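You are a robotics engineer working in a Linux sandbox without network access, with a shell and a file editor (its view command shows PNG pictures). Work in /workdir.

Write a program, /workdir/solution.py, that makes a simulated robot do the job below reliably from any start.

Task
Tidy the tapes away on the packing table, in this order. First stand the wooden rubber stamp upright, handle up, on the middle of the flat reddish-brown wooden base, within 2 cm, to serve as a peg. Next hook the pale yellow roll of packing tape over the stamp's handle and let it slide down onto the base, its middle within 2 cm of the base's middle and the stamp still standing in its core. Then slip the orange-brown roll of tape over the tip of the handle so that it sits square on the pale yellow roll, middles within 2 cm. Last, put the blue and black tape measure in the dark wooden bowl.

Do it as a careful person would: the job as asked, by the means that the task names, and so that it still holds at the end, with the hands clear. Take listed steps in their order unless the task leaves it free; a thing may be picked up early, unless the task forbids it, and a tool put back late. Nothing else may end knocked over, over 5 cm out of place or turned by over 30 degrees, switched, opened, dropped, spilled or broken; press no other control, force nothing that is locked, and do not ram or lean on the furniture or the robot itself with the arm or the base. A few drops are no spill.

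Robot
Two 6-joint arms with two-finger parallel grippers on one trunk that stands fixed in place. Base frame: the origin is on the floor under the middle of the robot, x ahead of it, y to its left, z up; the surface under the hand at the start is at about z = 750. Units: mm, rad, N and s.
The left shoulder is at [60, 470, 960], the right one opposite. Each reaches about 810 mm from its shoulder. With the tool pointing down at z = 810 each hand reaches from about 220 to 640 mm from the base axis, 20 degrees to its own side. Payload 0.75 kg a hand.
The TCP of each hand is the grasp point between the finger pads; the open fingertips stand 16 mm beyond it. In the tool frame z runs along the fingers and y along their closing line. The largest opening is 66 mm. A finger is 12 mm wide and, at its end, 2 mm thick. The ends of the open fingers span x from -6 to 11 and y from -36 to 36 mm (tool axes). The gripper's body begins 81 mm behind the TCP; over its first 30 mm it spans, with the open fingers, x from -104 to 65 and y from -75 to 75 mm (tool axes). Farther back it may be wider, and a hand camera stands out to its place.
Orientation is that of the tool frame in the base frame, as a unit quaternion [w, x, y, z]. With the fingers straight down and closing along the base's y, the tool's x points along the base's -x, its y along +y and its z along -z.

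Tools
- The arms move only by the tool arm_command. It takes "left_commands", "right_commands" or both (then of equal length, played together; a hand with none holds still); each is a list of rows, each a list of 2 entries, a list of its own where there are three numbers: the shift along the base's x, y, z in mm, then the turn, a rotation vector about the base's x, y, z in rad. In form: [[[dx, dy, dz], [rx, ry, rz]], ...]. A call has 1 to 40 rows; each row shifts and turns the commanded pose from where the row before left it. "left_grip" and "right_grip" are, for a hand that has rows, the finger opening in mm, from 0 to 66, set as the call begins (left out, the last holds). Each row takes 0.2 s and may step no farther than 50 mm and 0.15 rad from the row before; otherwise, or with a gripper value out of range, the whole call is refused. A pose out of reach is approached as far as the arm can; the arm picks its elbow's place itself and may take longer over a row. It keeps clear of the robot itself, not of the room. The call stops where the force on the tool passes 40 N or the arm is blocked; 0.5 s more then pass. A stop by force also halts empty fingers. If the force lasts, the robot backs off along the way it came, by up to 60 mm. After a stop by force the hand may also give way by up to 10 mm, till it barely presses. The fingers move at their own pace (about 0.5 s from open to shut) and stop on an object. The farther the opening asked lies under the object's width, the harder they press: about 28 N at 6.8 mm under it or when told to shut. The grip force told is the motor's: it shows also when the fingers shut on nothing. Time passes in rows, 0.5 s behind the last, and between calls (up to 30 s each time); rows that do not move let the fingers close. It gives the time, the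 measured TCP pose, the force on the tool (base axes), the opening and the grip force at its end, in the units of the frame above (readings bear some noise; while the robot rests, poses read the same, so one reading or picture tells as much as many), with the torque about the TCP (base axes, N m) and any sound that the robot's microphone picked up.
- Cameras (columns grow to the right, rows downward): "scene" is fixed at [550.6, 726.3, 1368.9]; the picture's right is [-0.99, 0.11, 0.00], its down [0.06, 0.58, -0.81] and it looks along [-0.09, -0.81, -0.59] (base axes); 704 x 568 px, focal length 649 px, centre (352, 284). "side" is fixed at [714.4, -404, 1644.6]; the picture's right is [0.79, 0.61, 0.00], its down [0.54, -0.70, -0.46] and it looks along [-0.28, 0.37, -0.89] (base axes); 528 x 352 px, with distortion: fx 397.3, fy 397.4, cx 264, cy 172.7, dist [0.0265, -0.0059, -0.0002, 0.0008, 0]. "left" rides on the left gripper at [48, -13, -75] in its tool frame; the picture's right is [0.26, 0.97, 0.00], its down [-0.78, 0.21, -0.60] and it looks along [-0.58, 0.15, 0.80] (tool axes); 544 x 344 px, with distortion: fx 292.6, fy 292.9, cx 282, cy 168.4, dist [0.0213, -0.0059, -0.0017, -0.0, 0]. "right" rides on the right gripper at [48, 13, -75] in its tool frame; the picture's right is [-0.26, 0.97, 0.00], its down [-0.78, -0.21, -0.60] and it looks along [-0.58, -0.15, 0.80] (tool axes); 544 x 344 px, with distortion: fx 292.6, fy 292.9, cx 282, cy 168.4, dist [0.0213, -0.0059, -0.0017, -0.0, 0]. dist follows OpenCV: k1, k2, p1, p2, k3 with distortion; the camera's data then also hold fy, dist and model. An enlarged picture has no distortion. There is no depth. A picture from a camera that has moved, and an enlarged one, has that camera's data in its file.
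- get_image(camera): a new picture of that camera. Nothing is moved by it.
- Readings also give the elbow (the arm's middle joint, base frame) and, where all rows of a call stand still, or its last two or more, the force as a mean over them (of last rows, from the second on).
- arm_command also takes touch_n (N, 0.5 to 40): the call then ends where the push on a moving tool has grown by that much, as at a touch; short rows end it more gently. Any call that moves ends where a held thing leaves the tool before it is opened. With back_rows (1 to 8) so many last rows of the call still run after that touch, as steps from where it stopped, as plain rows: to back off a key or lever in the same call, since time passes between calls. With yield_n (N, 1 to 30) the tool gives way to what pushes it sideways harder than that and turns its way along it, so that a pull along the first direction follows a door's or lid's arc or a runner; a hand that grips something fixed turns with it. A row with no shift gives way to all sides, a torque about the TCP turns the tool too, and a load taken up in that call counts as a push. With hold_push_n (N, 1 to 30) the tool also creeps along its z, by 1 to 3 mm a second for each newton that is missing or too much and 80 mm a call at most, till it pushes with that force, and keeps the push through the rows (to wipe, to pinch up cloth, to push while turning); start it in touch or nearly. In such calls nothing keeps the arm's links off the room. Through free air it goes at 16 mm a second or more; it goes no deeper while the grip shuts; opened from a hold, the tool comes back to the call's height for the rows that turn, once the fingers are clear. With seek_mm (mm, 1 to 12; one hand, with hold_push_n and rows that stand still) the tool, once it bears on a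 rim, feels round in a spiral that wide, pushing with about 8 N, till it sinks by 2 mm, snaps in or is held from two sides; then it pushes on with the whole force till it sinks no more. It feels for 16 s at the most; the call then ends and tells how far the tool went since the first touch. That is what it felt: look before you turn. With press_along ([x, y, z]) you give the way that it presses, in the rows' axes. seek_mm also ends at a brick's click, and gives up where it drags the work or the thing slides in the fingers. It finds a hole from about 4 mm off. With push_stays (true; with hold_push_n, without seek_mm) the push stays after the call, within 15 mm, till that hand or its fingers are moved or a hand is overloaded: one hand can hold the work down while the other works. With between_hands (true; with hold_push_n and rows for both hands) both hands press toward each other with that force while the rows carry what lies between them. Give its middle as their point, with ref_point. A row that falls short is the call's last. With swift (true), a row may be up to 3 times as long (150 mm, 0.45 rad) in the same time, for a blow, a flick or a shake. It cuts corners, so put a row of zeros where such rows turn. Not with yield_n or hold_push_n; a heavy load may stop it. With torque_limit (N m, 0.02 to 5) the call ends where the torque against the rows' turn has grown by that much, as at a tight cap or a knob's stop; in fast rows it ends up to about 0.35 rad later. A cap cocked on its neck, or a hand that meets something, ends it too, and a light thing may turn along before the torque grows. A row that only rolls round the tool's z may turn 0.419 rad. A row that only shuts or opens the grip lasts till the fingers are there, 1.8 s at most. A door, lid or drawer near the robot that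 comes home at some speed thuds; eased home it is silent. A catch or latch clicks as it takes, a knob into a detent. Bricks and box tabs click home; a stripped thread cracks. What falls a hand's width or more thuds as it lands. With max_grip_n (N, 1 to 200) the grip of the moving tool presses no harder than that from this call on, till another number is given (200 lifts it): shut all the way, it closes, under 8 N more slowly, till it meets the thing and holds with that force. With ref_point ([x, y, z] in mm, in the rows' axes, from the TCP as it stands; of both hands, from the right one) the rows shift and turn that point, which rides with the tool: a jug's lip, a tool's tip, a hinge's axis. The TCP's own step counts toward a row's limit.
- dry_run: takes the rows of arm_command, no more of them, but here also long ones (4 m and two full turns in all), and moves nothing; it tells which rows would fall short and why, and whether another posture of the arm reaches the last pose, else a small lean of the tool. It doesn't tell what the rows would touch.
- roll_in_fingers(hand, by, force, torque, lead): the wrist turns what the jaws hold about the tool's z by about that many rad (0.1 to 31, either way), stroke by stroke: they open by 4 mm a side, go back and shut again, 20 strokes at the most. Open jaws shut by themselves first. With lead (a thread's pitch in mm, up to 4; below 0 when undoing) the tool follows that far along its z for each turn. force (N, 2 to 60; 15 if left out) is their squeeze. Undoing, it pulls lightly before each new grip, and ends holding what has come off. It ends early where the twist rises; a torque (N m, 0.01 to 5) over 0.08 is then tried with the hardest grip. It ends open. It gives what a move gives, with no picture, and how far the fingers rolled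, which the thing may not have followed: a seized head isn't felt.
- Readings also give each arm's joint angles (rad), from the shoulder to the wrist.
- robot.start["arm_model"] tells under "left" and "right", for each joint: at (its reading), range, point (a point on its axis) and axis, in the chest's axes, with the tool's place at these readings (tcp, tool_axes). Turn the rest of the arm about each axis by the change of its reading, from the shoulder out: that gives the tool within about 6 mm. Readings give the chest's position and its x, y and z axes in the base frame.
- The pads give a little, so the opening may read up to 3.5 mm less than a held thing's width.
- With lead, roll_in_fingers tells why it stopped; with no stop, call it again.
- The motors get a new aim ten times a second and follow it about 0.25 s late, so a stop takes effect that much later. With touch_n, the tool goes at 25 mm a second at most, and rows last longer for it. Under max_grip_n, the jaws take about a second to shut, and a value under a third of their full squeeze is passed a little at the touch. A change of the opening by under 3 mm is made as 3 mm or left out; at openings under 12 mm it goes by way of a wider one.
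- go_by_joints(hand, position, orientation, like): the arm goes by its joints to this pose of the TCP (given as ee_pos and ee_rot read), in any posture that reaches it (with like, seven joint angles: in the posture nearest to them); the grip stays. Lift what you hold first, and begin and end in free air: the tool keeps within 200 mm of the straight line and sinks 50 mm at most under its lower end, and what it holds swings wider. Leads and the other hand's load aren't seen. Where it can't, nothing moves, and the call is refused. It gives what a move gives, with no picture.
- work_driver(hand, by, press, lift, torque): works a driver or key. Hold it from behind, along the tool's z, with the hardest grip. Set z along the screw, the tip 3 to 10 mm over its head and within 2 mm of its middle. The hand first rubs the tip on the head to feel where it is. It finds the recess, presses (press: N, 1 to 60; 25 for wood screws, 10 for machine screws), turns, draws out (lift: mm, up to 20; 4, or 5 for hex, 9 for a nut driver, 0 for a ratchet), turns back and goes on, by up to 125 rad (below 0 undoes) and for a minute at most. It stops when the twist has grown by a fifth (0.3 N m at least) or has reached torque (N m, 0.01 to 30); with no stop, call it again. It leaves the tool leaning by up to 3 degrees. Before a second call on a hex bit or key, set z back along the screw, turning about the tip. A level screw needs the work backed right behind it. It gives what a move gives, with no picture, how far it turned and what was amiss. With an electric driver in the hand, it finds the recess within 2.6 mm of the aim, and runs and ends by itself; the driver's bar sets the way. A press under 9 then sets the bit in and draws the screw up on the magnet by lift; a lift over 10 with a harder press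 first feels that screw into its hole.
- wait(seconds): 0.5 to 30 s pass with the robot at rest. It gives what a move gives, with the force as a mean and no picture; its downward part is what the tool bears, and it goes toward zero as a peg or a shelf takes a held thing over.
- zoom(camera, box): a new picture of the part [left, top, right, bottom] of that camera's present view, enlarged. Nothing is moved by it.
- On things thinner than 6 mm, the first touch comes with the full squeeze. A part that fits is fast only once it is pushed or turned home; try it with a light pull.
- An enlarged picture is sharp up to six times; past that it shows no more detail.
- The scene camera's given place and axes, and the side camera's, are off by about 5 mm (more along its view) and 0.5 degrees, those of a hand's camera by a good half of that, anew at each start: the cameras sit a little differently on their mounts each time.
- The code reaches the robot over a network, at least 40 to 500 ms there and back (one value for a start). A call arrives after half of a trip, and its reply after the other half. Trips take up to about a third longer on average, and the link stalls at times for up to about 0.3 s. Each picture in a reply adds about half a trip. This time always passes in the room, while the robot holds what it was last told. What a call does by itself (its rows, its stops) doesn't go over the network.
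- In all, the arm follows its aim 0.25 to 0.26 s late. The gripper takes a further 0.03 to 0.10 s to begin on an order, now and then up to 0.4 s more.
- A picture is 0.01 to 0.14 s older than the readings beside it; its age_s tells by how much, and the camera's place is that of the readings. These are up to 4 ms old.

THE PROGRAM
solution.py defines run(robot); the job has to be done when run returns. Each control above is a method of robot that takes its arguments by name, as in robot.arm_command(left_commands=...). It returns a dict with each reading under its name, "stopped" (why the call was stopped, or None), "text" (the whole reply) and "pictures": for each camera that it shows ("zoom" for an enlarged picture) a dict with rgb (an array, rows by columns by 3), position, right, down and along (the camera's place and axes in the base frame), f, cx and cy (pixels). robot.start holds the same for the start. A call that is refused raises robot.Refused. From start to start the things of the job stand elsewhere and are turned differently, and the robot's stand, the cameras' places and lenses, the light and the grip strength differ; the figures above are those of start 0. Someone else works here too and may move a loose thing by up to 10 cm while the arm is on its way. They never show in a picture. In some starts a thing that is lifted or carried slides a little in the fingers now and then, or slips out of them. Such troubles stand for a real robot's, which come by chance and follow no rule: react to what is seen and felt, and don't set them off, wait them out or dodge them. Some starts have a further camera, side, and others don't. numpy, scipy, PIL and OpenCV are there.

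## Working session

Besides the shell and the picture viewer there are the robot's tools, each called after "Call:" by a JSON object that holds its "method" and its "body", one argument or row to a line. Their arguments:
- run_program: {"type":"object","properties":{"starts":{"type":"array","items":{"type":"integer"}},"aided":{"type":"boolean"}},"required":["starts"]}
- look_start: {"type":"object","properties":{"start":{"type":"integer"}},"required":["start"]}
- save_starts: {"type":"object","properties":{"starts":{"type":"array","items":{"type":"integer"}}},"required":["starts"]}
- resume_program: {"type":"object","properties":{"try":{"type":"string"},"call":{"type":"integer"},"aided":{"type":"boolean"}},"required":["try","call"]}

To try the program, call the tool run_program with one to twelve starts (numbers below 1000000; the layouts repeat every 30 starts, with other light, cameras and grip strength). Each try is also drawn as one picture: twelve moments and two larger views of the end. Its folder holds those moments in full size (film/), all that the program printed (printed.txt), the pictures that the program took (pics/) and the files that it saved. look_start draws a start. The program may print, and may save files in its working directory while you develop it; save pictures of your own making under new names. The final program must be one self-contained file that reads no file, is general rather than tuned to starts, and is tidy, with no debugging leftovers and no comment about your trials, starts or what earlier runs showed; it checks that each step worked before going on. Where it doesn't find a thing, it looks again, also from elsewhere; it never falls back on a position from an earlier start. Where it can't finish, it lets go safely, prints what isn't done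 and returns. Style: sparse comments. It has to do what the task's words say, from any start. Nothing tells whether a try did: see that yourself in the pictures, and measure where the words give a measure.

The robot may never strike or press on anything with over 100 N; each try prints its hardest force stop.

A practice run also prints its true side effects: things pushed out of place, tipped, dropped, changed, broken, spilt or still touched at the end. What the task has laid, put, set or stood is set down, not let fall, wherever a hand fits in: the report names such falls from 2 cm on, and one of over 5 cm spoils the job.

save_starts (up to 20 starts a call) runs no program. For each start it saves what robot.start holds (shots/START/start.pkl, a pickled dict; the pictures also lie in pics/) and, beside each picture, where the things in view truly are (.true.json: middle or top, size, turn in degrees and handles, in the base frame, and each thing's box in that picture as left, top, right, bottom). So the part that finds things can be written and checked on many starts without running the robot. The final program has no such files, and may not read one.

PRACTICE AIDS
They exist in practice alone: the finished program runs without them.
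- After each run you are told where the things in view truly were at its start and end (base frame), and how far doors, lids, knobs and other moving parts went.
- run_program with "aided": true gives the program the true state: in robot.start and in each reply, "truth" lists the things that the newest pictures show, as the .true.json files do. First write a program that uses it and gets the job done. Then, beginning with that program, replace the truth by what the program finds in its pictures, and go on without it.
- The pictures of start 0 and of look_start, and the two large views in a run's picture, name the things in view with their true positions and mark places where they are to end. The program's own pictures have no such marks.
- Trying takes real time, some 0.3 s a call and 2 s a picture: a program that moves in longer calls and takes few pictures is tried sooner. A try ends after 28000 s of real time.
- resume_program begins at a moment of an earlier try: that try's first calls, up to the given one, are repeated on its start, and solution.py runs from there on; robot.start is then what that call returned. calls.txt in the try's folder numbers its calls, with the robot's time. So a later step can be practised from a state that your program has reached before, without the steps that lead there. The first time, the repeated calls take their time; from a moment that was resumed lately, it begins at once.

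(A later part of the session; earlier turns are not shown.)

```bash
cd /workdir; ls; wc -l src/*.py; cat dev/build.sh; cat src/a_head.py src/b_models.py
```

```text
__pycache__
all.txt
dev
pics
runs
shots
solution.py
src
src_v1
start0
   82 src/a_head.py
  179 src/b_models.py
  264 src/c_vision.py
  206 src/d_arm.py
  108 src/e_plan.py
  151 src/f_scene.py
  308 src/g_job.py
 1298 total
#!/bin/bash
# usage: build.sh [extra dev files...]
cd /workdir
python - "$@" <<'PY'
import glob,sys
parts=[open(f).read().strip('\n') for f in sorted(glob.glob('src/[a-z]_*.py'))]+[open(f).read().strip('\n') for f in sys.argv[1:]]
open('solution.py','w').write('\n\n\n'.join(parts)+'\n')
PY
python -m py_compile solution.py && wc -l solution.py
"""Stand the stamp on the base, stack both tape rolls over it, put the tape measure in the bowl.

Things are found by fitting their outlines to the pictures. The fixed cameras give rough places;
the hand cameras measure target and load relative to the fingers, and so the hand's true tilt too.
"""
from collections import namedtuple

import cv2
import numpy as np
from scipy.spatial import ConvexHull
from scipy.spatial.transform import Rotation

TABLE = 750.0
X, Y, Z = np.eye(3)


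# ---------------------------------------------------------------- geometry

def unit(v):
    return v / np.maximum(np.linalg.norm(v, axis=-1, keepdims=True), 1e-9)


def turn(rotvec):
    return Rotation.from_rotvec(rotvec).as_matrix()


def rotvec(R):
    return Rotation.from_matrix(R).as_rotvec()


def angle(a, b):
    return np.arctan2(np.linalg.norm(np.cross(a, b)), a @ b)


def swing(a, b):
    """The shortest turn that takes direction a to direction b."""
    return turn(unit(np.cross(a, b)) * angle(a, b))


def flat(v):
    return v * (X + Y)


def apart(a, b):
    return np.linalg.norm(flat(a - b), axis=-1)


def bearing(v):
    return np.arctan2(v[1], v[0])


def cheapest(options):
    return min(options, key=lambda option: option[0])


class Pose:
    def __init__(self, p=(0, 0, 0), R=np.eye(3)):
        self.p, self.R = np.array(p, float), np.array(R, float)

    def __call__(self, points):
        return np.asarray(points) @ self.R.T + self.p

    def __matmul__(self, other):
        return Pose(self(other.p), self.R @ other.R)

    def inv(self):
        return Pose(-self.p @ self.R, self.R.T)

    def shifted(self, by):
        return Pose(self.p + by, self.R)

    def turned(self, R, about):
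        return Pose(about + R @ (self.p - about), R @ self.R)

    @property
    def up(self):
        return self.R[:, 2]


def twist(a, b, point=(0, 0, 0)):
    """The shift of a point that rides along, and the turn, from pose a to pose b."""
    return np.r_[b(point) - a(point), rotvec(b.R @ a.R.T)]

# ---------------------------------------------------------------- shapes of the things

def ring(r, z, n=48):
    a = np.arange(n) * 2 * np.pi / n
    return np.c_[r * np.cos(a), r * np.sin(a), np.full(n, z)]


def lathe(profile, n=48):
    return np.vstack([ring(r, z, n) for r, z in profile])


def rectangle(x, y, z):
    return np.array([[x, y, z], [-x, y, z], [-x, -y, z], [x, -y, z]], float)


def disc(r, y, z, n=32):
    return ring(r, y, n)[:, [0, 2, 1]] + z * Z


def along_loop(corners, step):
    """Evenly spaced points of a closed polygon, and its direction at each."""
    sides = np.roll(corners, -1, 0) - corners
    lengths = np.linalg.norm(sides, axis=1)
    ends = np.cumsum(lengths)
    s = np.arange(step / 2, ends[-1], step)
    i = np.searchsorted(ends, s)
    ways = unit(sides[i])
    return corners[i] + ways * (s - ends[i] + lengths[i])[:, None], ways


class Solid:
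    """The convex hull of some corners, rounded off by a radius, less a convex hollow."""

    def __init__(self, corners, rounding=0.0, hollow=None):
        self.corners, self.rounding = np.array(corners, float), rounding
        self.planes = np.unique(ConvexHull(self.corners).equations.round(3), axis=0)
        self.hollow = None if hollow is None else Solid(hollow)

    def distance(self, points):
        outside = (points @ self.planes[:, :3].T + self.planes[:, 3]).max(-1) - self.rounding
        return np.maximum(outside, -self.hollow.distance(points)) if self.hollow else outside

    def crossing(self, points, eye, grown):
        """Where the sight lines from the points enter and leave the hull, in mm."""
        rate = unit(eye - points) @ self.planes[:, :3].T
        rate[np.abs(rate) < 1e-6] = 1e-6
        at = (grown - points @ self.planes[:, :3].T - self.planes[:, 3]) / rate
        return np.where(rate < 0, at, 0).max(1).clip(0), np.where(rate > 0, at, 1e6).min(1)

    def hides(self, points, eye, margin):
        near, far = self.crossing(points, eye, 0.6 * self.rounding + margin)
        hidden = np.minimum(far, np.linalg.norm(eye - points, axis=1)) > near
        if self.hollow:
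            enter, leave = self.hollow.crossing(points, eye, -margin)
            hidden &= (enter > near) | (leave < far)
        return hidden

    def silhouette(self, eye, step):
        middle = self.corners.mean(0)
        rays = (self.corners - eye) @ swing(Z, unit(middle - eye))
        image = rays[:, :2] / rays[:, 2:].clip(1)
        hull = cv2.convexHull(np.float32(1000 * image), returnPoints=False)[:, 0]
        points, ways = along_loop(self.corners[hull], step)
        out = unit(np.cross(ways, points - eye))
        out *= np.sign(np.sum(out * (points - middle), 1))[:, None]
        return points + self.rounding * out, ways


class Shape:
    """Solids, lines that show on them, and spots of known colour. The origin is mid-foot."""

    def __init__(self, name, solids, lines=(), spots=(), yaw_period=0, tilt_doubt=0.05, step=4.0):
        self.name, self.solids, self.spots, self.step = name, solids, dict(spots), step
        self.yaw_period, self.tilt_doubt = yaw_period, tilt_doubt
        self.lines = [along_loop(line, step) for line in lines]
        self.corners = np.vstack([s.corners + s.rounding * unit(s.corners - s.corners.mean(0)) for s in solids])
        self.middle = self.extent(Pose())[1] / 2 * Z

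    def extent(self, pose):
        """The heights of its lowest and its highest point."""
        heights = np.concatenate([pose(s.corners)[:, 2] + way * s.rounding for s in self.solids for way in (-1, 1)])
        return heights.min(), heights.max()

    def distance(self, pose, points):
        return np.min([s.distance(pose.inv()(points)) for s in self.solids], axis=0)

    def hides(self, pose, points, eye, margin):
        back = pose.inv()
        points, eye = back(points), back(eye)
        return np.any([s.hides(points, eye, margin) for s in self.solids], axis=0)

    def edges(self, pose, eye):
        local_eye = pose.inv()(eye)
        parts = [s.silhouette(local_eye, self.step) for s in self.solids] + self.lines
        points = pose(np.vstack([p for p, _ in parts]))
        ways = np.vstack([w for _, w in parts]) @ pose.R.T
        seen = ~self.hides(pose, points, eye, -0.3)
        return points[seen], ways[seen]


def roll_shape(name, colour):
    body = Solid(lathe([(49.4, 0), (49.4, 47.7)]), hollow=lathe([(38.3, -50), (38.3, 100)]))
    lines = [ring(49.3, 47.7), ring(40, 47.7), ring(38.3, 47.7), ring(38.3, 0)]
    spots = {colour: np.vstack([ring(44.5, 48, 24), ring(49.4, 30, 12), ring(44.5, -0.3, 12)]), 'print': ring(38, 34, 16)}
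    return Shape(name, [body], lines, spots, tilt_doubt=0.008)


def stamp_shape():
    head = [(7.2, 36), (12.3, 50), (15.4, 58.5), (15.8, 63), (14.8, 68), (11.5, 72.5), (6.2, 76), (0.5, 78)]
    solids = [Solid(np.vstack([rectangle(28.4, 12.4, 5.9), rectangle(28.4, 12.4, 14.7)]), rounding=2.5),
              Solid(lathe([(8.9, 18), (7.2, 36)], 16)), Solid(lathe(head, 32))]
    spots = {'beech': np.vstack([ring(14.5, 69, 8), ring(8, 75, 6), ring(13, 52, 6),
                                 rectangle(25, 8, 17.5), rectangle(17, 8, 17.5), rectangle(15, 15.2, 10)])}
    return Shape('stamp', solids, [], spots, np.pi, tilt_doubt=0.012, step=3.0)


def base_shape():
    body = Solid(np.vstack([rectangle(41, 58.5, 1.5), rectangle(41, 58.5, 18.2)]), rounding=1.5)
    grid = np.array([[x, y, 20] for x in np.linspace(-35, 35, 5) for y in np.linspace(-52, 52, 6)])
    return Shape('base', [body], [rectangle(42.1, 59.6, 19.3)], {'teak': grid}, np.pi, step=5.0)


def measure_shape():
    arch = [(32.5 * np.cos(a) - 0.7, 33 + 32.3 * np.sin(a)) for a in np.radians(np.arange(0, 181, 15))]
    outline = arch + [(-33.5, 3), (34, 3)]
    body = Solid([[x, y, z] for x, z in outline for y in (-13.5, 13.5)], rounding=2.0)
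    faces = [disc(27.5, y, 33.8) - 1.4 * X for y in (-16.3, 16.3)]
    slant = Pose([-0.7, 0, 33], turn(0.68 * Y))
    button = Solid(slant(lathe([(10.3, 35.5), (8, 38.7)], 16) * [1, 0.8, 1]))
    blue = [disc(23, y, 33.8, 12)[[0, 1, 2, 4, 5, 6, 7, 8, 10, 11]] for y in (-17.5, 17.5)] + [slant(ring(5.5, 39, 6))]
    black = disc(34.5, 0, 33, 16)[[0, 1, 3, 4, 5, 6, 7, 8]]
    spots = {'blue': np.vstack(blue), 'black': np.vstack([black + 9 * Y, black - 9 * Y])}
    return Shape('tape measure', [body, button], faces, spots, 2 * np.pi, step=3.0)


def bowl_shape():
    body = Solid(lathe([(29, 0), (43.5, 13), (52, 29), (55.5, 43), (57.5, 55)]),
                 hollow=lathe([(26, 6), (39, 15), (47, 29), (51, 43), (53.5, 57), (54, 110)]))
    spots = {'dark wood': np.vstack([ring(55.5, 56.5, 16), ring(50, 43, 16), ring(43, 24, 12)])}
    return Shape('bowl', [body], [ring(57.4, 55.3), ring(24.2, 7.2)], spots, tilt_doubt=0.03, step=5.0)


def finger_corners(sections, opening):
    return [np.array([[x, side * (y + opening / 2), z] for z, xs, ys in sections for x in xs for y in ys])
            for side in (-1, 1)]


def finger_shape(sections, opening):
    return Shape('fingers', [Solid(corners) for corners in finger_corners(sections, opening)], step=1.5)


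# Sections of a finger in the tool frame: z, its span in x, and its span outward from the pad.
FINGER = [(15.8, (-1.2, 8.6), (0, 2)), (-25, (-16, 16.7), (4.1, 20.2)),
          (-48, (-26, 26), (5, 29)), (-78, (-26, 26), (5, 29))]
STAMP, BASE, MEASURE, BOWL = stamp_shape(), base_shape(), measure_shape(), bowl_shape()
YELLOW, BROWN = roll_shape('yellow roll', 'yellow'), roll_shape('brown roll', 'orange')
THINGS = [BASE, BOWL, STAMP, YELLOW, BROWN, MEASURE]
ROLLS = YELLOW, BROWN
# How a thing may come to rest after a fall, as turns from upright.
TUMBLES = {STAMP: [0.55 * X, 1.56 * X, 1.89 * Y],
           MEASURE: [0.4 * X, -0.4 * X, 1.57 * X, -1.57 * X, 1.57 * Y, -1.57 * Y],
           YELLOW: [0.25 * X, 0.55 * X, 1.57 * X], BROWN: [0.25 * X, 0.55 * X, 1.57 * X]}
YAWS = np.radians(np.arange(0, 360, 15))


def resting(shape, R, point):
    """The pose, so turned, in which the thing's middle is over the point and its lowest part as high."""
    pose = Pose(R=R)
    return pose.shifted(point - flat(pose(shape.middle)) - shape.extent(pose)[0] * Z)


def standing(shape, height):
    return [Pose(height * Z, turn(yaw * Z)) for yaw in YAWS if yaw < shape.yaw_period or yaw == 0]


def tumbled(shape, height):
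    return [resting(shape, turn(yaw * Z) @ turn(tumble), height * Z)
            for tumble in TUMBLES.get(shape, []) for yaw in YAWS]
```

```bash
cd /workdir; cat src/c_vision.py
```

```text
# ---------------------------------------------------------------- seeing

# Mean and spread of log(R/G), log(G/B) and log(brightness), all relative to the white paper.
COLOURS = {
    'yellow': ((0.08, 0.42, -0.33), (0.05, 0.17, 0.35)),
    'orange': ((0.33, 0.5, -0.6), (0.09, 0.22, 0.4)),
    'print': ((0.27, -0.1, -0.65), (0.12, 0.1, 0.45)),
    'beech': ((0.25, 0.35, -0.43), (0.07, 0.13, 0.35)),
    'teak': ((0.39, 0.37, -0.9), (0.07, 0.12, 0.35)),
    'blue': ((-0.17, -0.35, -0.9), (0.14, 0.16, 0.55)),
    'black': ((0.02, 0.03, -1.25), (0.07, 0.09, 0.45)),
    'dark wood': ((0.3, 0.18, -1.85), (0.12, 0.12, 0.55)),
}
OPPONENT = np.float32([[0.33, 0.33, 0.33], [1.5, -1.5, 0], [0, 1.2, -1.2]])


def blur(image, sigma):
    return cv2.GaussianBlur(image, (0, 0), sigma)


def read_at(image, uv):
    uv = np.float32(uv)
    values = cv2.remap(image, uv.reshape(-1, uv.shape[-2], 2), None, cv2.INTER_LINEAR,
                       borderMode=cv2.BORDER_REPLICATE)
    return values.reshape(uv.shape[:-1] + image.shape[2:])


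def paper_white(rgb):
    pixels = rgb[::3, ::3].reshape(-1, 3) + 1
    low = pixels.min(1)
    pale = pixels[(low > 0.72 * pixels.max(1)) & (low >= np.percentile(low, 50))]
    if len(pale) < 50:
        return np.full(3, np.percentile(pixels, 99), np.float32)
    pale = pale[pale.min(1) > 0.6 * np.percentile(pale.min(1), 90)]
    unclipped = pale[pale.max(1) < 250]
    return np.median(unclipped if len(unclipped) >= 50 else pale, axis=0)


class Camera:
    """A camera's geometry. `blockers` are (shape, pose, margin) that may hide things from it."""

    def __init__(self, picture):
        axes = Rotation.from_matrix(np.c_[picture['right'], picture['down'], picture['along']]).as_matrix()
        self.pose = Pose(picture['position'], axes)
        self.f = np.array([picture['f'], picture.get('fy', picture['f'])])
        self.centre = np.array([picture['cx'], picture['cy']]) - 0.5
        self.size = np.array(picture['rgb'].shape[1::-1])
        self.blockers = []

    @property
    def eye(self):
        return self.pose.p

    def project(self, points):
        x, y, z = (self.pose.R.T @ points.reshape(-1, 3).T) - (self.eye @ self.pose.R)[:, None]
        z = np.maximum(z, 1)
        uv = np.c_[self.centre[0] + self.f[0] * x / z, self.centre[1] + self.f[1] * y / z]
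        return uv.reshape(points.shape[:-1] + (2,))

    def holds(self, uv, border=3):
        room = (self.size - 1) / 2
        return (abs(uv[..., 0] - room[0]) <= room[0] - border) & (abs(uv[..., 1] - room[1]) <= room[1] - border)

    def shows(self, points, border=3):
        seen = self.holds(self.project(points), border)
        for shape, pose, margin in self.blockers:
            if seen.any():
                seen[seen] = ~shape.hides(pose, points[seen], self.eye, margin)
        return seen

    def share(self, shape, pose, border=3):
        """How much of the shape's outline is in view."""
        return self.shows(shape.edges(pose, self.eye)[0], border).mean()

    def open_ground(self, height):
        """A picture of where the view of a level plane is free."""
        uv = np.stack(np.meshgrid(*(np.arange(4, n, 8) for n in self.size)), -1)
        rays = np.dstack([(uv - self.centre) / self.f, np.ones(uv.shape[:2])]) @ self.pose.R.T
        points = self.eye + rays * (height - self.eye[2]) / rays[..., 2:].clip(max=-0.05)
        return cv2.resize(np.float32(self.shows(points)), tuple(self.size))

    def scale(self, point):
        """Pixels to the millimetre."""
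        return self.f[0] / max((point - self.eye) @ self.pose.R[:, 2], 40)

    def normals(self, points, ways):
        return unit(self.project(points + 0.1 * ways) - self.project(points))[:, ::-1] * [1, -1]


class View(Camera):
    def __init__(self, picture):
        super().__init__(picture)
        rgb = picture['rgb']
        if 'dist' in picture:
            K = np.array([[self.f[0], 0, self.centre[0]], [0, self.f[1], self.centre[1]], [0, 0, 1]])
            maps = cv2.initUndistortRectifyMap(K, np.array(picture['dist'], float), None, K,
                                               rgb.shape[1::-1], cv2.CV_32FC1)
            rgb = cv2.remap(rgb, *maps, cv2.INTER_LINEAR, borderMode=cv2.BORDER_REPLICATE)
        self.rgb = np.float32(rgb) / paper_white(np.float32(rgb))
        self.cache = {}

    def cached(self, key, make):
        if key not in self.cache:
            self.cache[key] = make()
        return self.cache[key]

    def likeness(self, colour):
        def logs():
            rgb = np.log(blur(self.rgb, 1.0) + 0.02)
            return np.dstack([rgb[..., 0] - rgb[..., 1], rgb[..., 1] - rgb[..., 2], rgb.mean(2)])

        def make():
            mean, spread = np.float32(COLOURS[colour])
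            return 1 / (1 + (np.sum(((self.cached('logs', logs) - mean) / spread) ** 2, 2) / 8) ** 2)
        return self.cached(colour, make)

    def gradient(self, sigma):
        """Colour gradient relative to the brightness, as (rows, columns, 3) along x and along y."""
        def make():
            image = blur(self.rgb, sigma) @ OPPONENT.T
            level = blur(cv2.dilate(image[..., 0], np.ones((9, 9))), sigma)[..., None] + 0.08
            return [cv2.Sobel(image, -1, *d) * np.float32(np.hypot(sigma, 0.8) / 8) / level for d in ((1, 0), (0, 1))]
        return self.cached(('gradient', sigma), make)

    def edge_field(self, reach):
        """Edge directions as doubled-angle vectors, spread over `reach` pixels."""
        def make():
            sigma = 0.8 if reach < 4 else 1.6
            gx, gy = self.gradient(sigma)
            xx, yy, xy = (gx * gx).sum(2), (gy * gy).sum(2), (gx * gy).sum(2)
            field = np.dstack([xx - yy, 2 * xy]) / (xx + yy + 0.05 ** 2)[..., None]
            field = blur(field, reach) * np.float32(np.hypot(1, reach / sigma / 2))
            return field / np.maximum(np.linalg.norm(field, axis=2, keepdims=True), 1)
        return self.cached(('field', reach), make)

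    def nearest_edges(self, uv, normals, reach):
        """For each point, the offset along its normal to the likeliest edge, and that edge's clarity."""
        sigma = 0.8 if reach < 8 else 1.6
        steps = np.linspace(-reach - 1, reach + 1, int(min(4 * reach, 40)) + 5)
        at = uv[:, None] + steps[:, None] * normals[:, None]
        gx, gy = (read_at(g, at) for g in self.gradient(sigma))
        nx, ny = normals.T[:, :, None, None]
        across = np.linalg.norm(gx * nx + gy * ny, axis=2)
        aside = np.linalg.norm(gx * ny - gy * nx, axis=2)
        before, here, after = across[:, :-2], across[:, 1:-1], across[:, 2:]
        clarity = here ** 2 / (here ** 2 + 4 * aside[:, 1:-1] ** 2 + 0.025 ** 2) * (here >= before) * (here > after)
        best = np.argmax(clarity * here ** 0.3 * np.exp(-(steps[1:-1] / reach) ** 2), axis=1)
        pick = np.arange(len(uv)), best
        peak = 0.5 * (after - before)[pick] / np.maximum((2 * here - before - after)[pick], 1e-6)
        return steps[best + 1] + peak.clip(-0.5, 0.5) * (steps[1] - steps[0]), clarity[pick]

    def spots(self, shape, pose):
        spots = {}
        for colour, points in shape.spots.items():
            points = pose(points)
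            spots[colour] = points[~shape.hides(pose, points, self.eye, -1.0)]
        return spots


class Sighting:
    """A fitted pose and its covariance. `match` tells how well the picture bears out a thing that
    is expected there, in shadow or half hidden; `score` is the stricter measure for a free search."""

    def __init__(self, view, shape, pose, doubt):
        self.pose, self.doubt, self.outline, self.colour = pose, doubt, 0.0, 0.0
        points, ways = shape.edges(pose, view.eye)
        seen = view.shows(points)
        self.in_view = seen.mean() if len(seen) else 0.0
        if seen.sum() >= 12:
            points, centre = points[seen], points[seen].mean(0)
            slack = max(1.2, 0.7 * view.scale(centre))
            offsets, clarity = view.nearest_edges(view.project(points), view.normals(points, ways[seen]), 1.5 * slack)
            self.outline = np.mean(np.minimum(1.3 * clarity, 1) / (1 + (offsets / slack) ** 4))
            likeness = []
            for colour, spots in view.spots(shape, pose).items():
                spots = spots[view.shows(spots)]
                if len(spots):
                    likeness.extend(read_at(view.likeness(colour), view.project(spots)))
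            self.colour = np.mean(likeness) if len(likeness) >= 3 else 0.5
            # Distance is told by size, which an outline gives only to a third of a millimetre.
            self.doubt[:3, :3] += np.outer(centre - view.eye, centre - view.eye) * 0.1 / points.var(0).sum()
        self.match = self.outline * self.colour ** 0.2 * min(1, self.in_view / 0.2)
        self.score = self.outline * self.colour ** 0.5 * min(1, self.in_view / 0.6)


def fit(view, shape, start, loose, reaches=(5, 4, 3, 3, 2, 1.3, 1, 1), frame=None):
    """Pull the shape's edges onto the picture's. `loose` is how far, in mm along and rad about
    the axes of the frame, the pose may be expected to lie from `start`."""
    frame = frame or Pose(start(shape.middle))
    pivot, axes = start.inv()(frame.p), np.kron(np.eye(2), frame.R)
    stiffness = axes @ np.diag(1 / np.square(loose)) @ axes.T
    pose, knowledge = start, stiffness
    for reach in reaches:
        points, ways = shape.edges(pose, view.eye)
        seen = view.shows(points)
        if seen.sum() < 12:
            break
        points, normals = points[seen], view.normals(points[seen], ways[seen])
        uv, reach = view.project(points), max(1.5, reach * view.scale(points.mean(0)))
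        offsets, clarity = view.nearest_edges(uv, normals, reach)
        pull = np.stack([np.sum((view.project(points + 0.1 * a) - uv) * normals, 1) * 10 for a in (X, Y, Z)], 1)
        J = np.c_[pull, np.cross(points - pose(pivot), pull)]
        noise, step = max(0.5, reach / 4), np.zeros(6)
        for width in (3, 2, 1.5, 1.5):
            weight = clarity / (1 + ((offsets - J @ step) / (width * noise)) ** 2) ** 2
            weight *= min(1, 25 / len(points)) / noise ** 2
            knowledge = J.T * weight @ J + stiffness
            step = np.linalg.solve(knowledge, J.T @ (weight * offsets) - stiffness @ twist(start, pose, pivot))
        pose = pose.turned(turn(step[3:]), pose(pivot)).shifted(step[:3])
    return Sighting(view, shape, pose, np.linalg.inv(knowledge))


def promise(view, free, shape, stance, places):
    """For each of these places close together, how like the shape in this stance the picture is there."""
    def mean(values, uv):
        shown = read_at(free, uv) * view.holds(uv)
        return np.sum(values * shown, 1) / (0.8 * shown.sum(1) + 0.2 * shown.shape[1])

    here = places.mean(0)
    pose, shifts = stance.shifted(here - flat(stance(shape.middle))), (places - here)[:, None]
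    spots = {c: view.project(p + shifts) for c, p in view.spots(shape, pose).items() if len(p)}
    scores = np.zeros(len(places))
    if spots:
        likeness = [read_at(view.likeness(colour), uv) for colour, uv in spots.items()]
        colour = mean(np.hstack(likeness), np.hstack(list(spots.values())))
        fair = colour > max(0.6 * colour.max(), 0.1)
        if fair.any():
            field = view.edge_field(float(np.clip(2 ** round(np.log2(2.5 * view.scale(pose(shape.middle)))), 1, 8)))
            points, ways = shape.edges(pose, view.eye)
            nx, ny = view.normals(points, ways).T
            uv = view.project(points + shifts[fair])
            edges = np.sum(read_at(field, uv) * np.c_[nx * nx - ny * ny, 2 * nx * ny], 2)
            scores[fair] = mean(edges, uv) * np.sqrt(colour[fair])
    return scores


def search(view, shape, stances, low, high, loose, keep=6):
    """The likeliest sightings of the shape in one of these stances, its middle between two corners."""
    grid = np.stack(np.meshgrid(*(np.arange(a, b + 1, 4.0) for a, b in zip(low[:2], high[:2])), [0.0]), -1)
    height = stances[0](shape.middle)[2] * Z
    free = view.open_ground(height[2])
    tiles = [grid[i:i + 24, j:j + 24].reshape(-1, 3)
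             for i in range(0, grid.shape[0], 24) for j in range(0, grid.shape[1], 24)]
    tiles = [tile[view.holds(view.project(tile + height), -35 * view.scale(tile[0] + height))] for tile in tiles]
    tiles = [tile for tile in tiles if len(tile)]
    if len(tiles) > 8 and len(stances) > 1:
        samples = stances[::int(len(stances) ** 0.5) | 1]
        tiles.sort(key=lambda tile: -max(promise(view, free, shape, s, tile).max() for s in samples))
        tiles = tiles[:8]
    guesses = []
    for tile in tiles:
        for stance in stances:
            scores = promise(view, free, shape, stance, tile)
            for _ in range(2):
                place = tile[scores.argmax()]
                if scores.max() > 0.02:
                    guesses.append((scores.max(), stance.shifted(place - flat(stance(shape.middle)))))
                scores[apart(tile, place) < 10] = 0
    chosen = []
    for _, pose in sorted(guesses, key=lambda guess: -guess[0]):
        if len(chosen) < keep and sum(apart(pose.p, other.p) < 20 for other in chosen) <= keep / 2:
            chosen.append(pose)
    return [fit(view, shape, pose, loose) for pose in chosen]
```

```bash
cd /workdir; cat src/d_arm.py src/e_plan.py
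```

```text
# ---------------------------------------------------------------- arms

OPEN, SHUT = 66.0, 5.0
PAD = np.array([3.5, 0, 5])
DOWN = np.diag([-1.0, 1, -1])
BODY = np.vstack([rectangle(25, 75, -81), rectangle(25, 35, -81), rectangle(45, 28, -81) - 59 * X,
                  rectangle(15, 35, -62) + 51 * X])


class Trouble(Exception):
    pass


def tool(yaw, lean=0.0):
    """Fingers down, then leaning about their closing line toward the bearing `yaw`."""
    return turn(yaw * Z) @ turn(-lean * Y) @ DOWN


def hand_points(opening):
    fingers = [corners.reshape(-1, 4, 3) for corners in finger_corners(FINGER[:3], opening)]
    rungs = [f[k] + (f[k + 1] - f[k]) * t for f in fingers for k in (0, 1) for t in (0, 1 / 3, 2 / 3, 1)]
    return np.vstack(rungs + [BODY])


def signed_angle(a, b, axis):
    return np.arctan2(np.cross(a, b) @ axis, a @ b)


class Arm:
    """Poses are those of the true hand: the readings, corrected by what its camera has shown."""

    def __init__(self, robot, side):
        self.robot, self.side = robot, side
        model = robot.start['arm_model'][side]
        joints = np.array(model['point'] + [model['tcp']])[[1, 3, 5, 7]] + robot.start['chest position']
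        self.shoulder, self.links = joints[0], np.linalg.norm(np.diff(joints, axis=0), axis=1)
        self.home = Pose(self.shoulder + [230, 20 * np.sign(self.shoulder[1]), 90], DOWN)
        self.offset, self.tilt = np.zeros(3), np.zeros(3)
        self.doubt = np.diag(np.square([10, 10, 7, 0.06, 0.06, 0.05]))
        self.drag = np.zeros(6)
        self.load = self.hold = None
        self.note(robot.start)
        self.mount, self.mount_score = Pose(), 0.0
        self.adopt(robot.start['pictures'][side])

    def note(self, reply):
        w, x, y, z = reply[self.side + '_ee_rot']
        self.reading = Pose(reply[self.side + '_ee_pos'], Rotation.from_quat([x, y, z, w]).as_matrix())
        self.width = reply[self.side + '_grip_width']

    def facing(self, point):
        return turn(bearing(point - self.shoulder) * Z)

    @property
    def hand(self):
        return Pose(self.reading.p + self.offset, turn(self.facing(self.reading.p) @ self.tilt) @ self.reading.R)

    def as_read(self, hand):
        p = hand.p - self.offset
        return Pose(p, turn(-self.facing(p) @ self.tilt) @ hand.R)

    def correct(self, by, doubt):
        self.offset += by[:3]
        self.tilt += by[3:] @ self.facing(self.reading.p)
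        self.doubt = doubt

    def adopt(self, picture):
        """Keep this view from the hand. The open fingertips in it tell how the camera sits on its mount."""
        self.view = view = View(picture)
        if self.mount_score < 0.88 and self.width > 55:
            tips = finger_shape(FINGER[:2], self.width)
            view.blockers = [(finger_shape(FINGER[1:], self.width), self.reading, 0.3)]
            starts = [self.reading.shifted(view.pose.R @ [a, b, 0]) for a in (-2, 2) for b in (-4, 0, 4)]
            best = max((fit(view, tips, start, [3, 3, 3, 1e-4, 1e-4, 1e-4], (3, 2, 1, 1)) for start in starts),
                       key=lambda seen: seen.outline)
            if best.outline > self.mount_score:
                self.mount, self.mount_score = best.pose.inv() @ view.pose, best.outline

    def aimed(self, hand, things, margin=1.5):
        """The last view, as if taken from this pose of the hand among these things."""
        self.view.pose = hand @ self.mount
        self.view.blockers = [(shape, pose, 1.5) for shape, pose in things]
        self.view.blockers.append((finger_shape(FINGER, self.width), hand, margin))
        if self.load:
            self.view.blockers.append((self.load, hand @ self.hold, margin))
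        return self.view

    def inspect_load(self, things):
        """See how the load lies in the fingers, where it may have slid or swung about the pads."""
        hand = self.hand
        view = self.aimed(hand, things)
        view.blockers.pop()
        pads, held = Pose(hand(PAD), hand.R), hand @ self.hold
        slides = [(0, 0, 0), (0, 5, 0), (0, 11, 0), (0, -5, 0), (5, 0, 0), (-5, 0, 0)]
        slides += [(0, z, swung) for z in (0, 7) for swung in (-0.3, -0.13, 0.13, 0.3)]
        options = []
        for x, z, swung in slides:
            start = held.turned(turn(swung * hand.R[:, 1]), pads.p).shifted(hand.R @ [x, 0, z])
            seen = fit(view, self.load, start, [3, 0.6, 3, 0.03, 0.07, 0.04], (3, 3, 2, 1.3, 1, 0.7), pads)
            change = np.linalg.norm(twist(held, seen.pose, self.load.middle) * [1, 1, 1, 40, 40, 40])
            options.append((change / 200 - seen.outline * seen.colour ** 0.2, seen))
        seen = cheapest(options)[1]
        if seen.outline > 0.45:
            self.hold = hand.inv() @ seen.pose
        return seen

    def joints(self, hand):
        """A point and the axis of each joint, with the elbow up."""
        upper, fore, last = self.links
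        wrist = hand.p - last * hand.up
        out, reach = unit(wrist - self.shoulder), np.linalg.norm(wrist - self.shoulder)
        across = unit(np.cross(Z, out))
        along = (upper ** 2 - fore ** 2 + reach ** 2) / (2 * reach)
        elbow = self.shoulder + along * out + np.sqrt(max(upper ** 2 - along ** 2, 2500)) * np.cross(out, across)
        forearm = unit(wrist - elbow)
        axes = [Z, across, across, forearm, unit(np.cross(forearm, hand.up)), hand.up]
        return np.array([self.shoulder, self.shoulder, elbow, wrist, wrist, wrist]), np.array(axes)

    def strain(self, hand):
        """0 for an easy posture, 1 and more near the arm's limits."""
        reach = np.linalg.norm(hand.p - self.links[2] * hand.up - self.shoulder) / self.links[:2].sum()
        if reach > 0.985:
            return 100 * reach
        _, axes = self.joints(hand)
        bend = angle(axes[3], hand.up)
        wring, roll = signed_angle(axes[1], axes[4], axes[3]), signed_angle(axes[4], hand.R[:, 1], hand.up)
        excess = np.array([(reach - 0.88) / 0.08, (0.5 - reach) / 0.15, (0.8 - bend) / 0.4, (bend - 1.8) / 0.25,
                           (abs(wring) - 0.3) / 0.8, (abs(roll) - 2.2) / 0.5]).clip(0)
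        return np.sum(excess ** 2 + excess ** 6) + 0.05 * roll ** 2

    def friction(self, hand):
        """The Jacobian, how far each joint trails its command while it moves, and how far it sags."""
        points, axes = self.joints(hand)
        reach = apart(points[3], points[0])
        trail = np.array([2.4, 0.042 * reach, 6, 2.5, 2.5, 2.5]) * 1e-3
        sag = np.array([0, 0.075, 0.035, 0, 0, 0]) * (reach - 400) * 1e-3
        return np.vstack([np.cross(axes, hand.p - points).T, axes.T]), trail, sag

    def between(self, a, b, pace=28.0):
        """Poses from a to b that start and end slowly and keep the wrist from rolling past its stop.
        The lean turns along with the hand, so a load stays level, unless that strains the arm."""
        def split(pose, level):
            lean = swing(-Z, pose.up)
            facing = bearing(pose.p - self.shoulder)
            yaw = facing + (bearing(-(lean.T @ pose.R)[:, 0]) - facing + np.pi) % (2 * np.pi) - np.pi
            return np.r_[pose.p, rotvec(lean) @ turn(level * yaw * Z), yaw]
        paths = []
        for level in (1, 0):
            start, way = split(a, level), split(b, level) - split(a, level)
            count = int(1.5 * max(np.linalg.norm(way[:3]), 230 * np.linalg.norm(way[3:])) / pace) + 2
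            steps = [start + way * t * t * (3 - 2 * t) for t in np.linspace(0, 1, count + 1)[1:]]
            path = [Pose(s[:3], turn(turn(level * s[6] * Z) @ s[3:6]) @ tool(s[6])) for s in steps]
            paths.append((max(map(self.strain, path)) - 2 * level, path))
        return cheapest(paths)[1]

    def move(self, *hands, pace=28.0):
        """Go through these poses, leading each joint by as much as friction and weight hold it back."""
        path = [self.reading]
        for hand in hands:
            path += self.between(path[-1], self.as_read(hand), pace)
        aims = []
        for before, pose in zip([None] + path, path):
            J, trail, sag = self.friction(pose)
            if before:
                self.drag = np.clip(self.drag.clip(-1, 1) + np.linalg.solve(J, twist(before, pose)) / 3e-4, -1, 1)
            lead = J @ (trail * self.drag - sag)
            aims.append(Pose(pose.p + lead[:3], turn(lead[3:]) @ pose.R))
        rows = []
        for step in map(twist, aims, aims[1:]):
            parts = int(max(np.linalg.norm(step[:3]) / 48, np.linalg.norm(step[3:]) / 0.145)) + 1
            rows += [(step / parts).reshape(2, 3).tolist()] * parts
        for first in range(0, len(rows), 40):
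            self.command(rows[first:first + 40])

    def lower(self, hand, pace):
        """Go down to the pose and tell how far above it something held the hand up."""
        self.move(hand, pace=pace)
        short = self.hand.p[2] - hand.p[2]
        if short > 4:
            J, trail, _ = self.friction(self.reading)
            self.drag += np.linalg.solve(J, twist(self.hand, hand)) / trail
            self.move(self.hand)
        return short

    def command(self, rows, opening=None):
        grip = {} if opening is None else {self.side + '_grip': float(np.clip(opening, 0, OPEN))}
        before, reply = self.reading, self.robot.arm_command(**{self.side + '_commands': rows}, **grip)
        self.note(reply)
        way = np.linalg.norm(twist(before, self.reading) * [1, 1, 1, 200, 200, 200])
        self.doubt += way * np.diag([0.05] * 3 + [1.5e-6] * 3)
        if reply['stopped']:
            self.drag = np.zeros(6)
            raise Trouble(f"the {self.side} arm {reply['stopped']}")
        if self.load and self.width < SHUT:
            raise Trouble(f'the {self.load.name} has slipped out of the fingers')

    def settle(self, hand, within=1.5, tries=4):
        for _ in range(tries):
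            error = twist(self.hand, hand)
            if np.linalg.norm(error[:3]) < within and np.linalg.norm(error[3:]) < 0.01 * within:
                break
            self.move(hand)

    def grip(self, opening):
        self.command([[[0, 0, 0], [0, 0, 0]]] * 3, opening)

# ---------------------------------------------------------------- choosing grasps and viewpoints

WALL = 43.9
LEANS = np.radians([0, 10, 20, 27, 34, 40, 46])
IMPOSSIBLE = 18.0

# `hand` is in the thing's frame, `opening` is the one to come in with, `width` is what the fingers close on.
Grasp = namedtuple('Grasp', 'cost hand opening width')


def upright(pose, within=0.2):
    return angle(pose.up, Z) < within


def grasps(shape, pose, camera_side):
    def at(point, R, opening, width, cost=0.0):
        return Grasp(cost + angle(pose.R @ R[:, 2], -Z) ** 2, Pose(point - R @ PAD, R), opening, width)

    for lean in LEANS if upright(pose) else np.r_[LEANS, np.radians([53, 60, 68])]:
        if shape is STAMP:
            yield from (at(61 * Z, tool(yaw, lean), 58, 30) for yaw in YAWS)
        elif shape is MEASURE:
            yield from (at(42 * Z, tool(yaw, way * lean), 64, 33) for yaw in (0, np.pi) for way in (1, -1))
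        else:
            rim = (38 if shape is YELLOW else 35) * Z
            for R in (tool(yaw, lean) for yaw in YAWS):
                yield at(rim - WALL * camera_side * R[:, 1], R, 35, 12)
                yield at(rim + WALL * camera_side * R[:, 1], R, 35, 12, 1.5)


def crowding(points, things, room=18.0):
    gaps = [shape.distance(pose, points).min() for shape, pose in things
            if np.linalg.norm(points - pose(shape.middle), axis=1).min() < 80 + room]
    gaps.append(points[:, 2].min() - TABLE + 4)
    return sum(4 * max(1 - gap / room, 0) ** 2 + IMPOSSIBLE * (gap < 2) for gap in gaps)


def awkwardness(arm, hand, opening, things, limit=50):
    cost = arm.strain(hand)
    if cost > limit:
        return cost
    points = hand(hand_points(opening))
    for shape, pose in things:
        if shape is BOWL and apart(hand.p, pose.p) < 80:
            # The room beyond the bowl is not known to be free.
            cost += max(np.max((points - pose.p) @ unit(flat(pose.p - arm.shoulder))) - 65, 0) ** 2 / 225
    return cost + max(arm.strain(hand.shifted(70 * Z)) - arm.strain(hand), 0) + crowding(points, things)


def best_seat(arm, hold, width, seats, things, limit=IMPOSSIBLE):
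    """Of these (cost, pose) for the load, the one that the arm sets it down in most easily."""
    best = limit, None
    for cost, seat in seats:
        if cost < best[0]:
            cost += awkwardness(arm, seat @ hold.inv(), width + 9, things, best[0] - cost)
            best = cheapest([best, (cost, seat)])
    return best


def best_grasp(arms, shape, pose, seats, things, like=None):
    """The cost, the arm and the grasp for taking the thing to one of the seats, with the hand turned like that one."""
    options = []
    for arm in arms:
        for grasp in grasps(shape, pose, np.sign(arm.mount.p[1])):
            hand = pose @ grasp.hand
            cost = grasp.cost + (np.linalg.norm(twist(like, hand)[3:]) if like else 0)
            if cost < 4:
                options.append((cost + awkwardness(arm, hand, grasp.opening, things, IMPOSSIBLE), arm, grasp))
    best = IMPOSSIBLE, None, None
    for cost, arm, grasp in sorted(options, key=lambda option: option[0]):
        if cost < best[0]:
            more, seat = best_seat(arm, grasp.hand.inv(), grasp.width, seats, things, best[0] - cost)
            if seat:
                best = cost + more, arm, grasp
    return best


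def headroom(arm, path, things, margin, gap):
    """How high the hand has to be along the path to clear all that stands within the margin."""
    local = hand_points(arm.width)
    if arm.load:
        local = np.vstack([local, arm.hold(arm.load.corners)])
    points = np.vstack([hand(local) - hand.p[2] * Z for hand in path])
    height = TABLE + 20 - points[:, 2].min()
    for shape, pose in things:
        middle = pose(shape.middle)
        near = apart(points, middle) < apart(pose(shape.corners), middle).max() + margin
        if near.any():
            height = max(height, shape.extent(pose)[1] - points[near, 2].min())
    return height + gap


def viewpoint(arm, hand, shapes, scene, above):
    """A pose near the given one, and turned much like it, from which the hand's camera sees these things well."""
    back, aside = unit(flat(hand.R[:, 0])), unit(flat(hand.R[:, 1]))
    options = []
    for righted in (0, 0.45) if angle(hand.up, -Z) > 0.4 else (0,):
        R = turn(righted * rotvec(swing(hand.up, -Z))) @ hand.R
        for a in range(-20, 161, 30):
            for b in range(-120, 121, 30) if arm.load else (-30, 0, 30):
                there = Pose(hand.p + a * back + b * aside, R)
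                there.p[2] = max(hand.p[2] + above, headroom(arm, [there], scene.others(), 60, 28))
                cost = 0.05 * arm.strain(there) + np.linalg.norm(there.p - hand.p) / 700 + 0.2 * righted
                if there.p[0] > 230 and cost < 1:
                    cost -= sum(arm.aimed(there, scene.others(s), 5).share(s, scene[s], border=25) for s in shapes)
                options.append((cost, there))
    return cheapest(options)[1]
```

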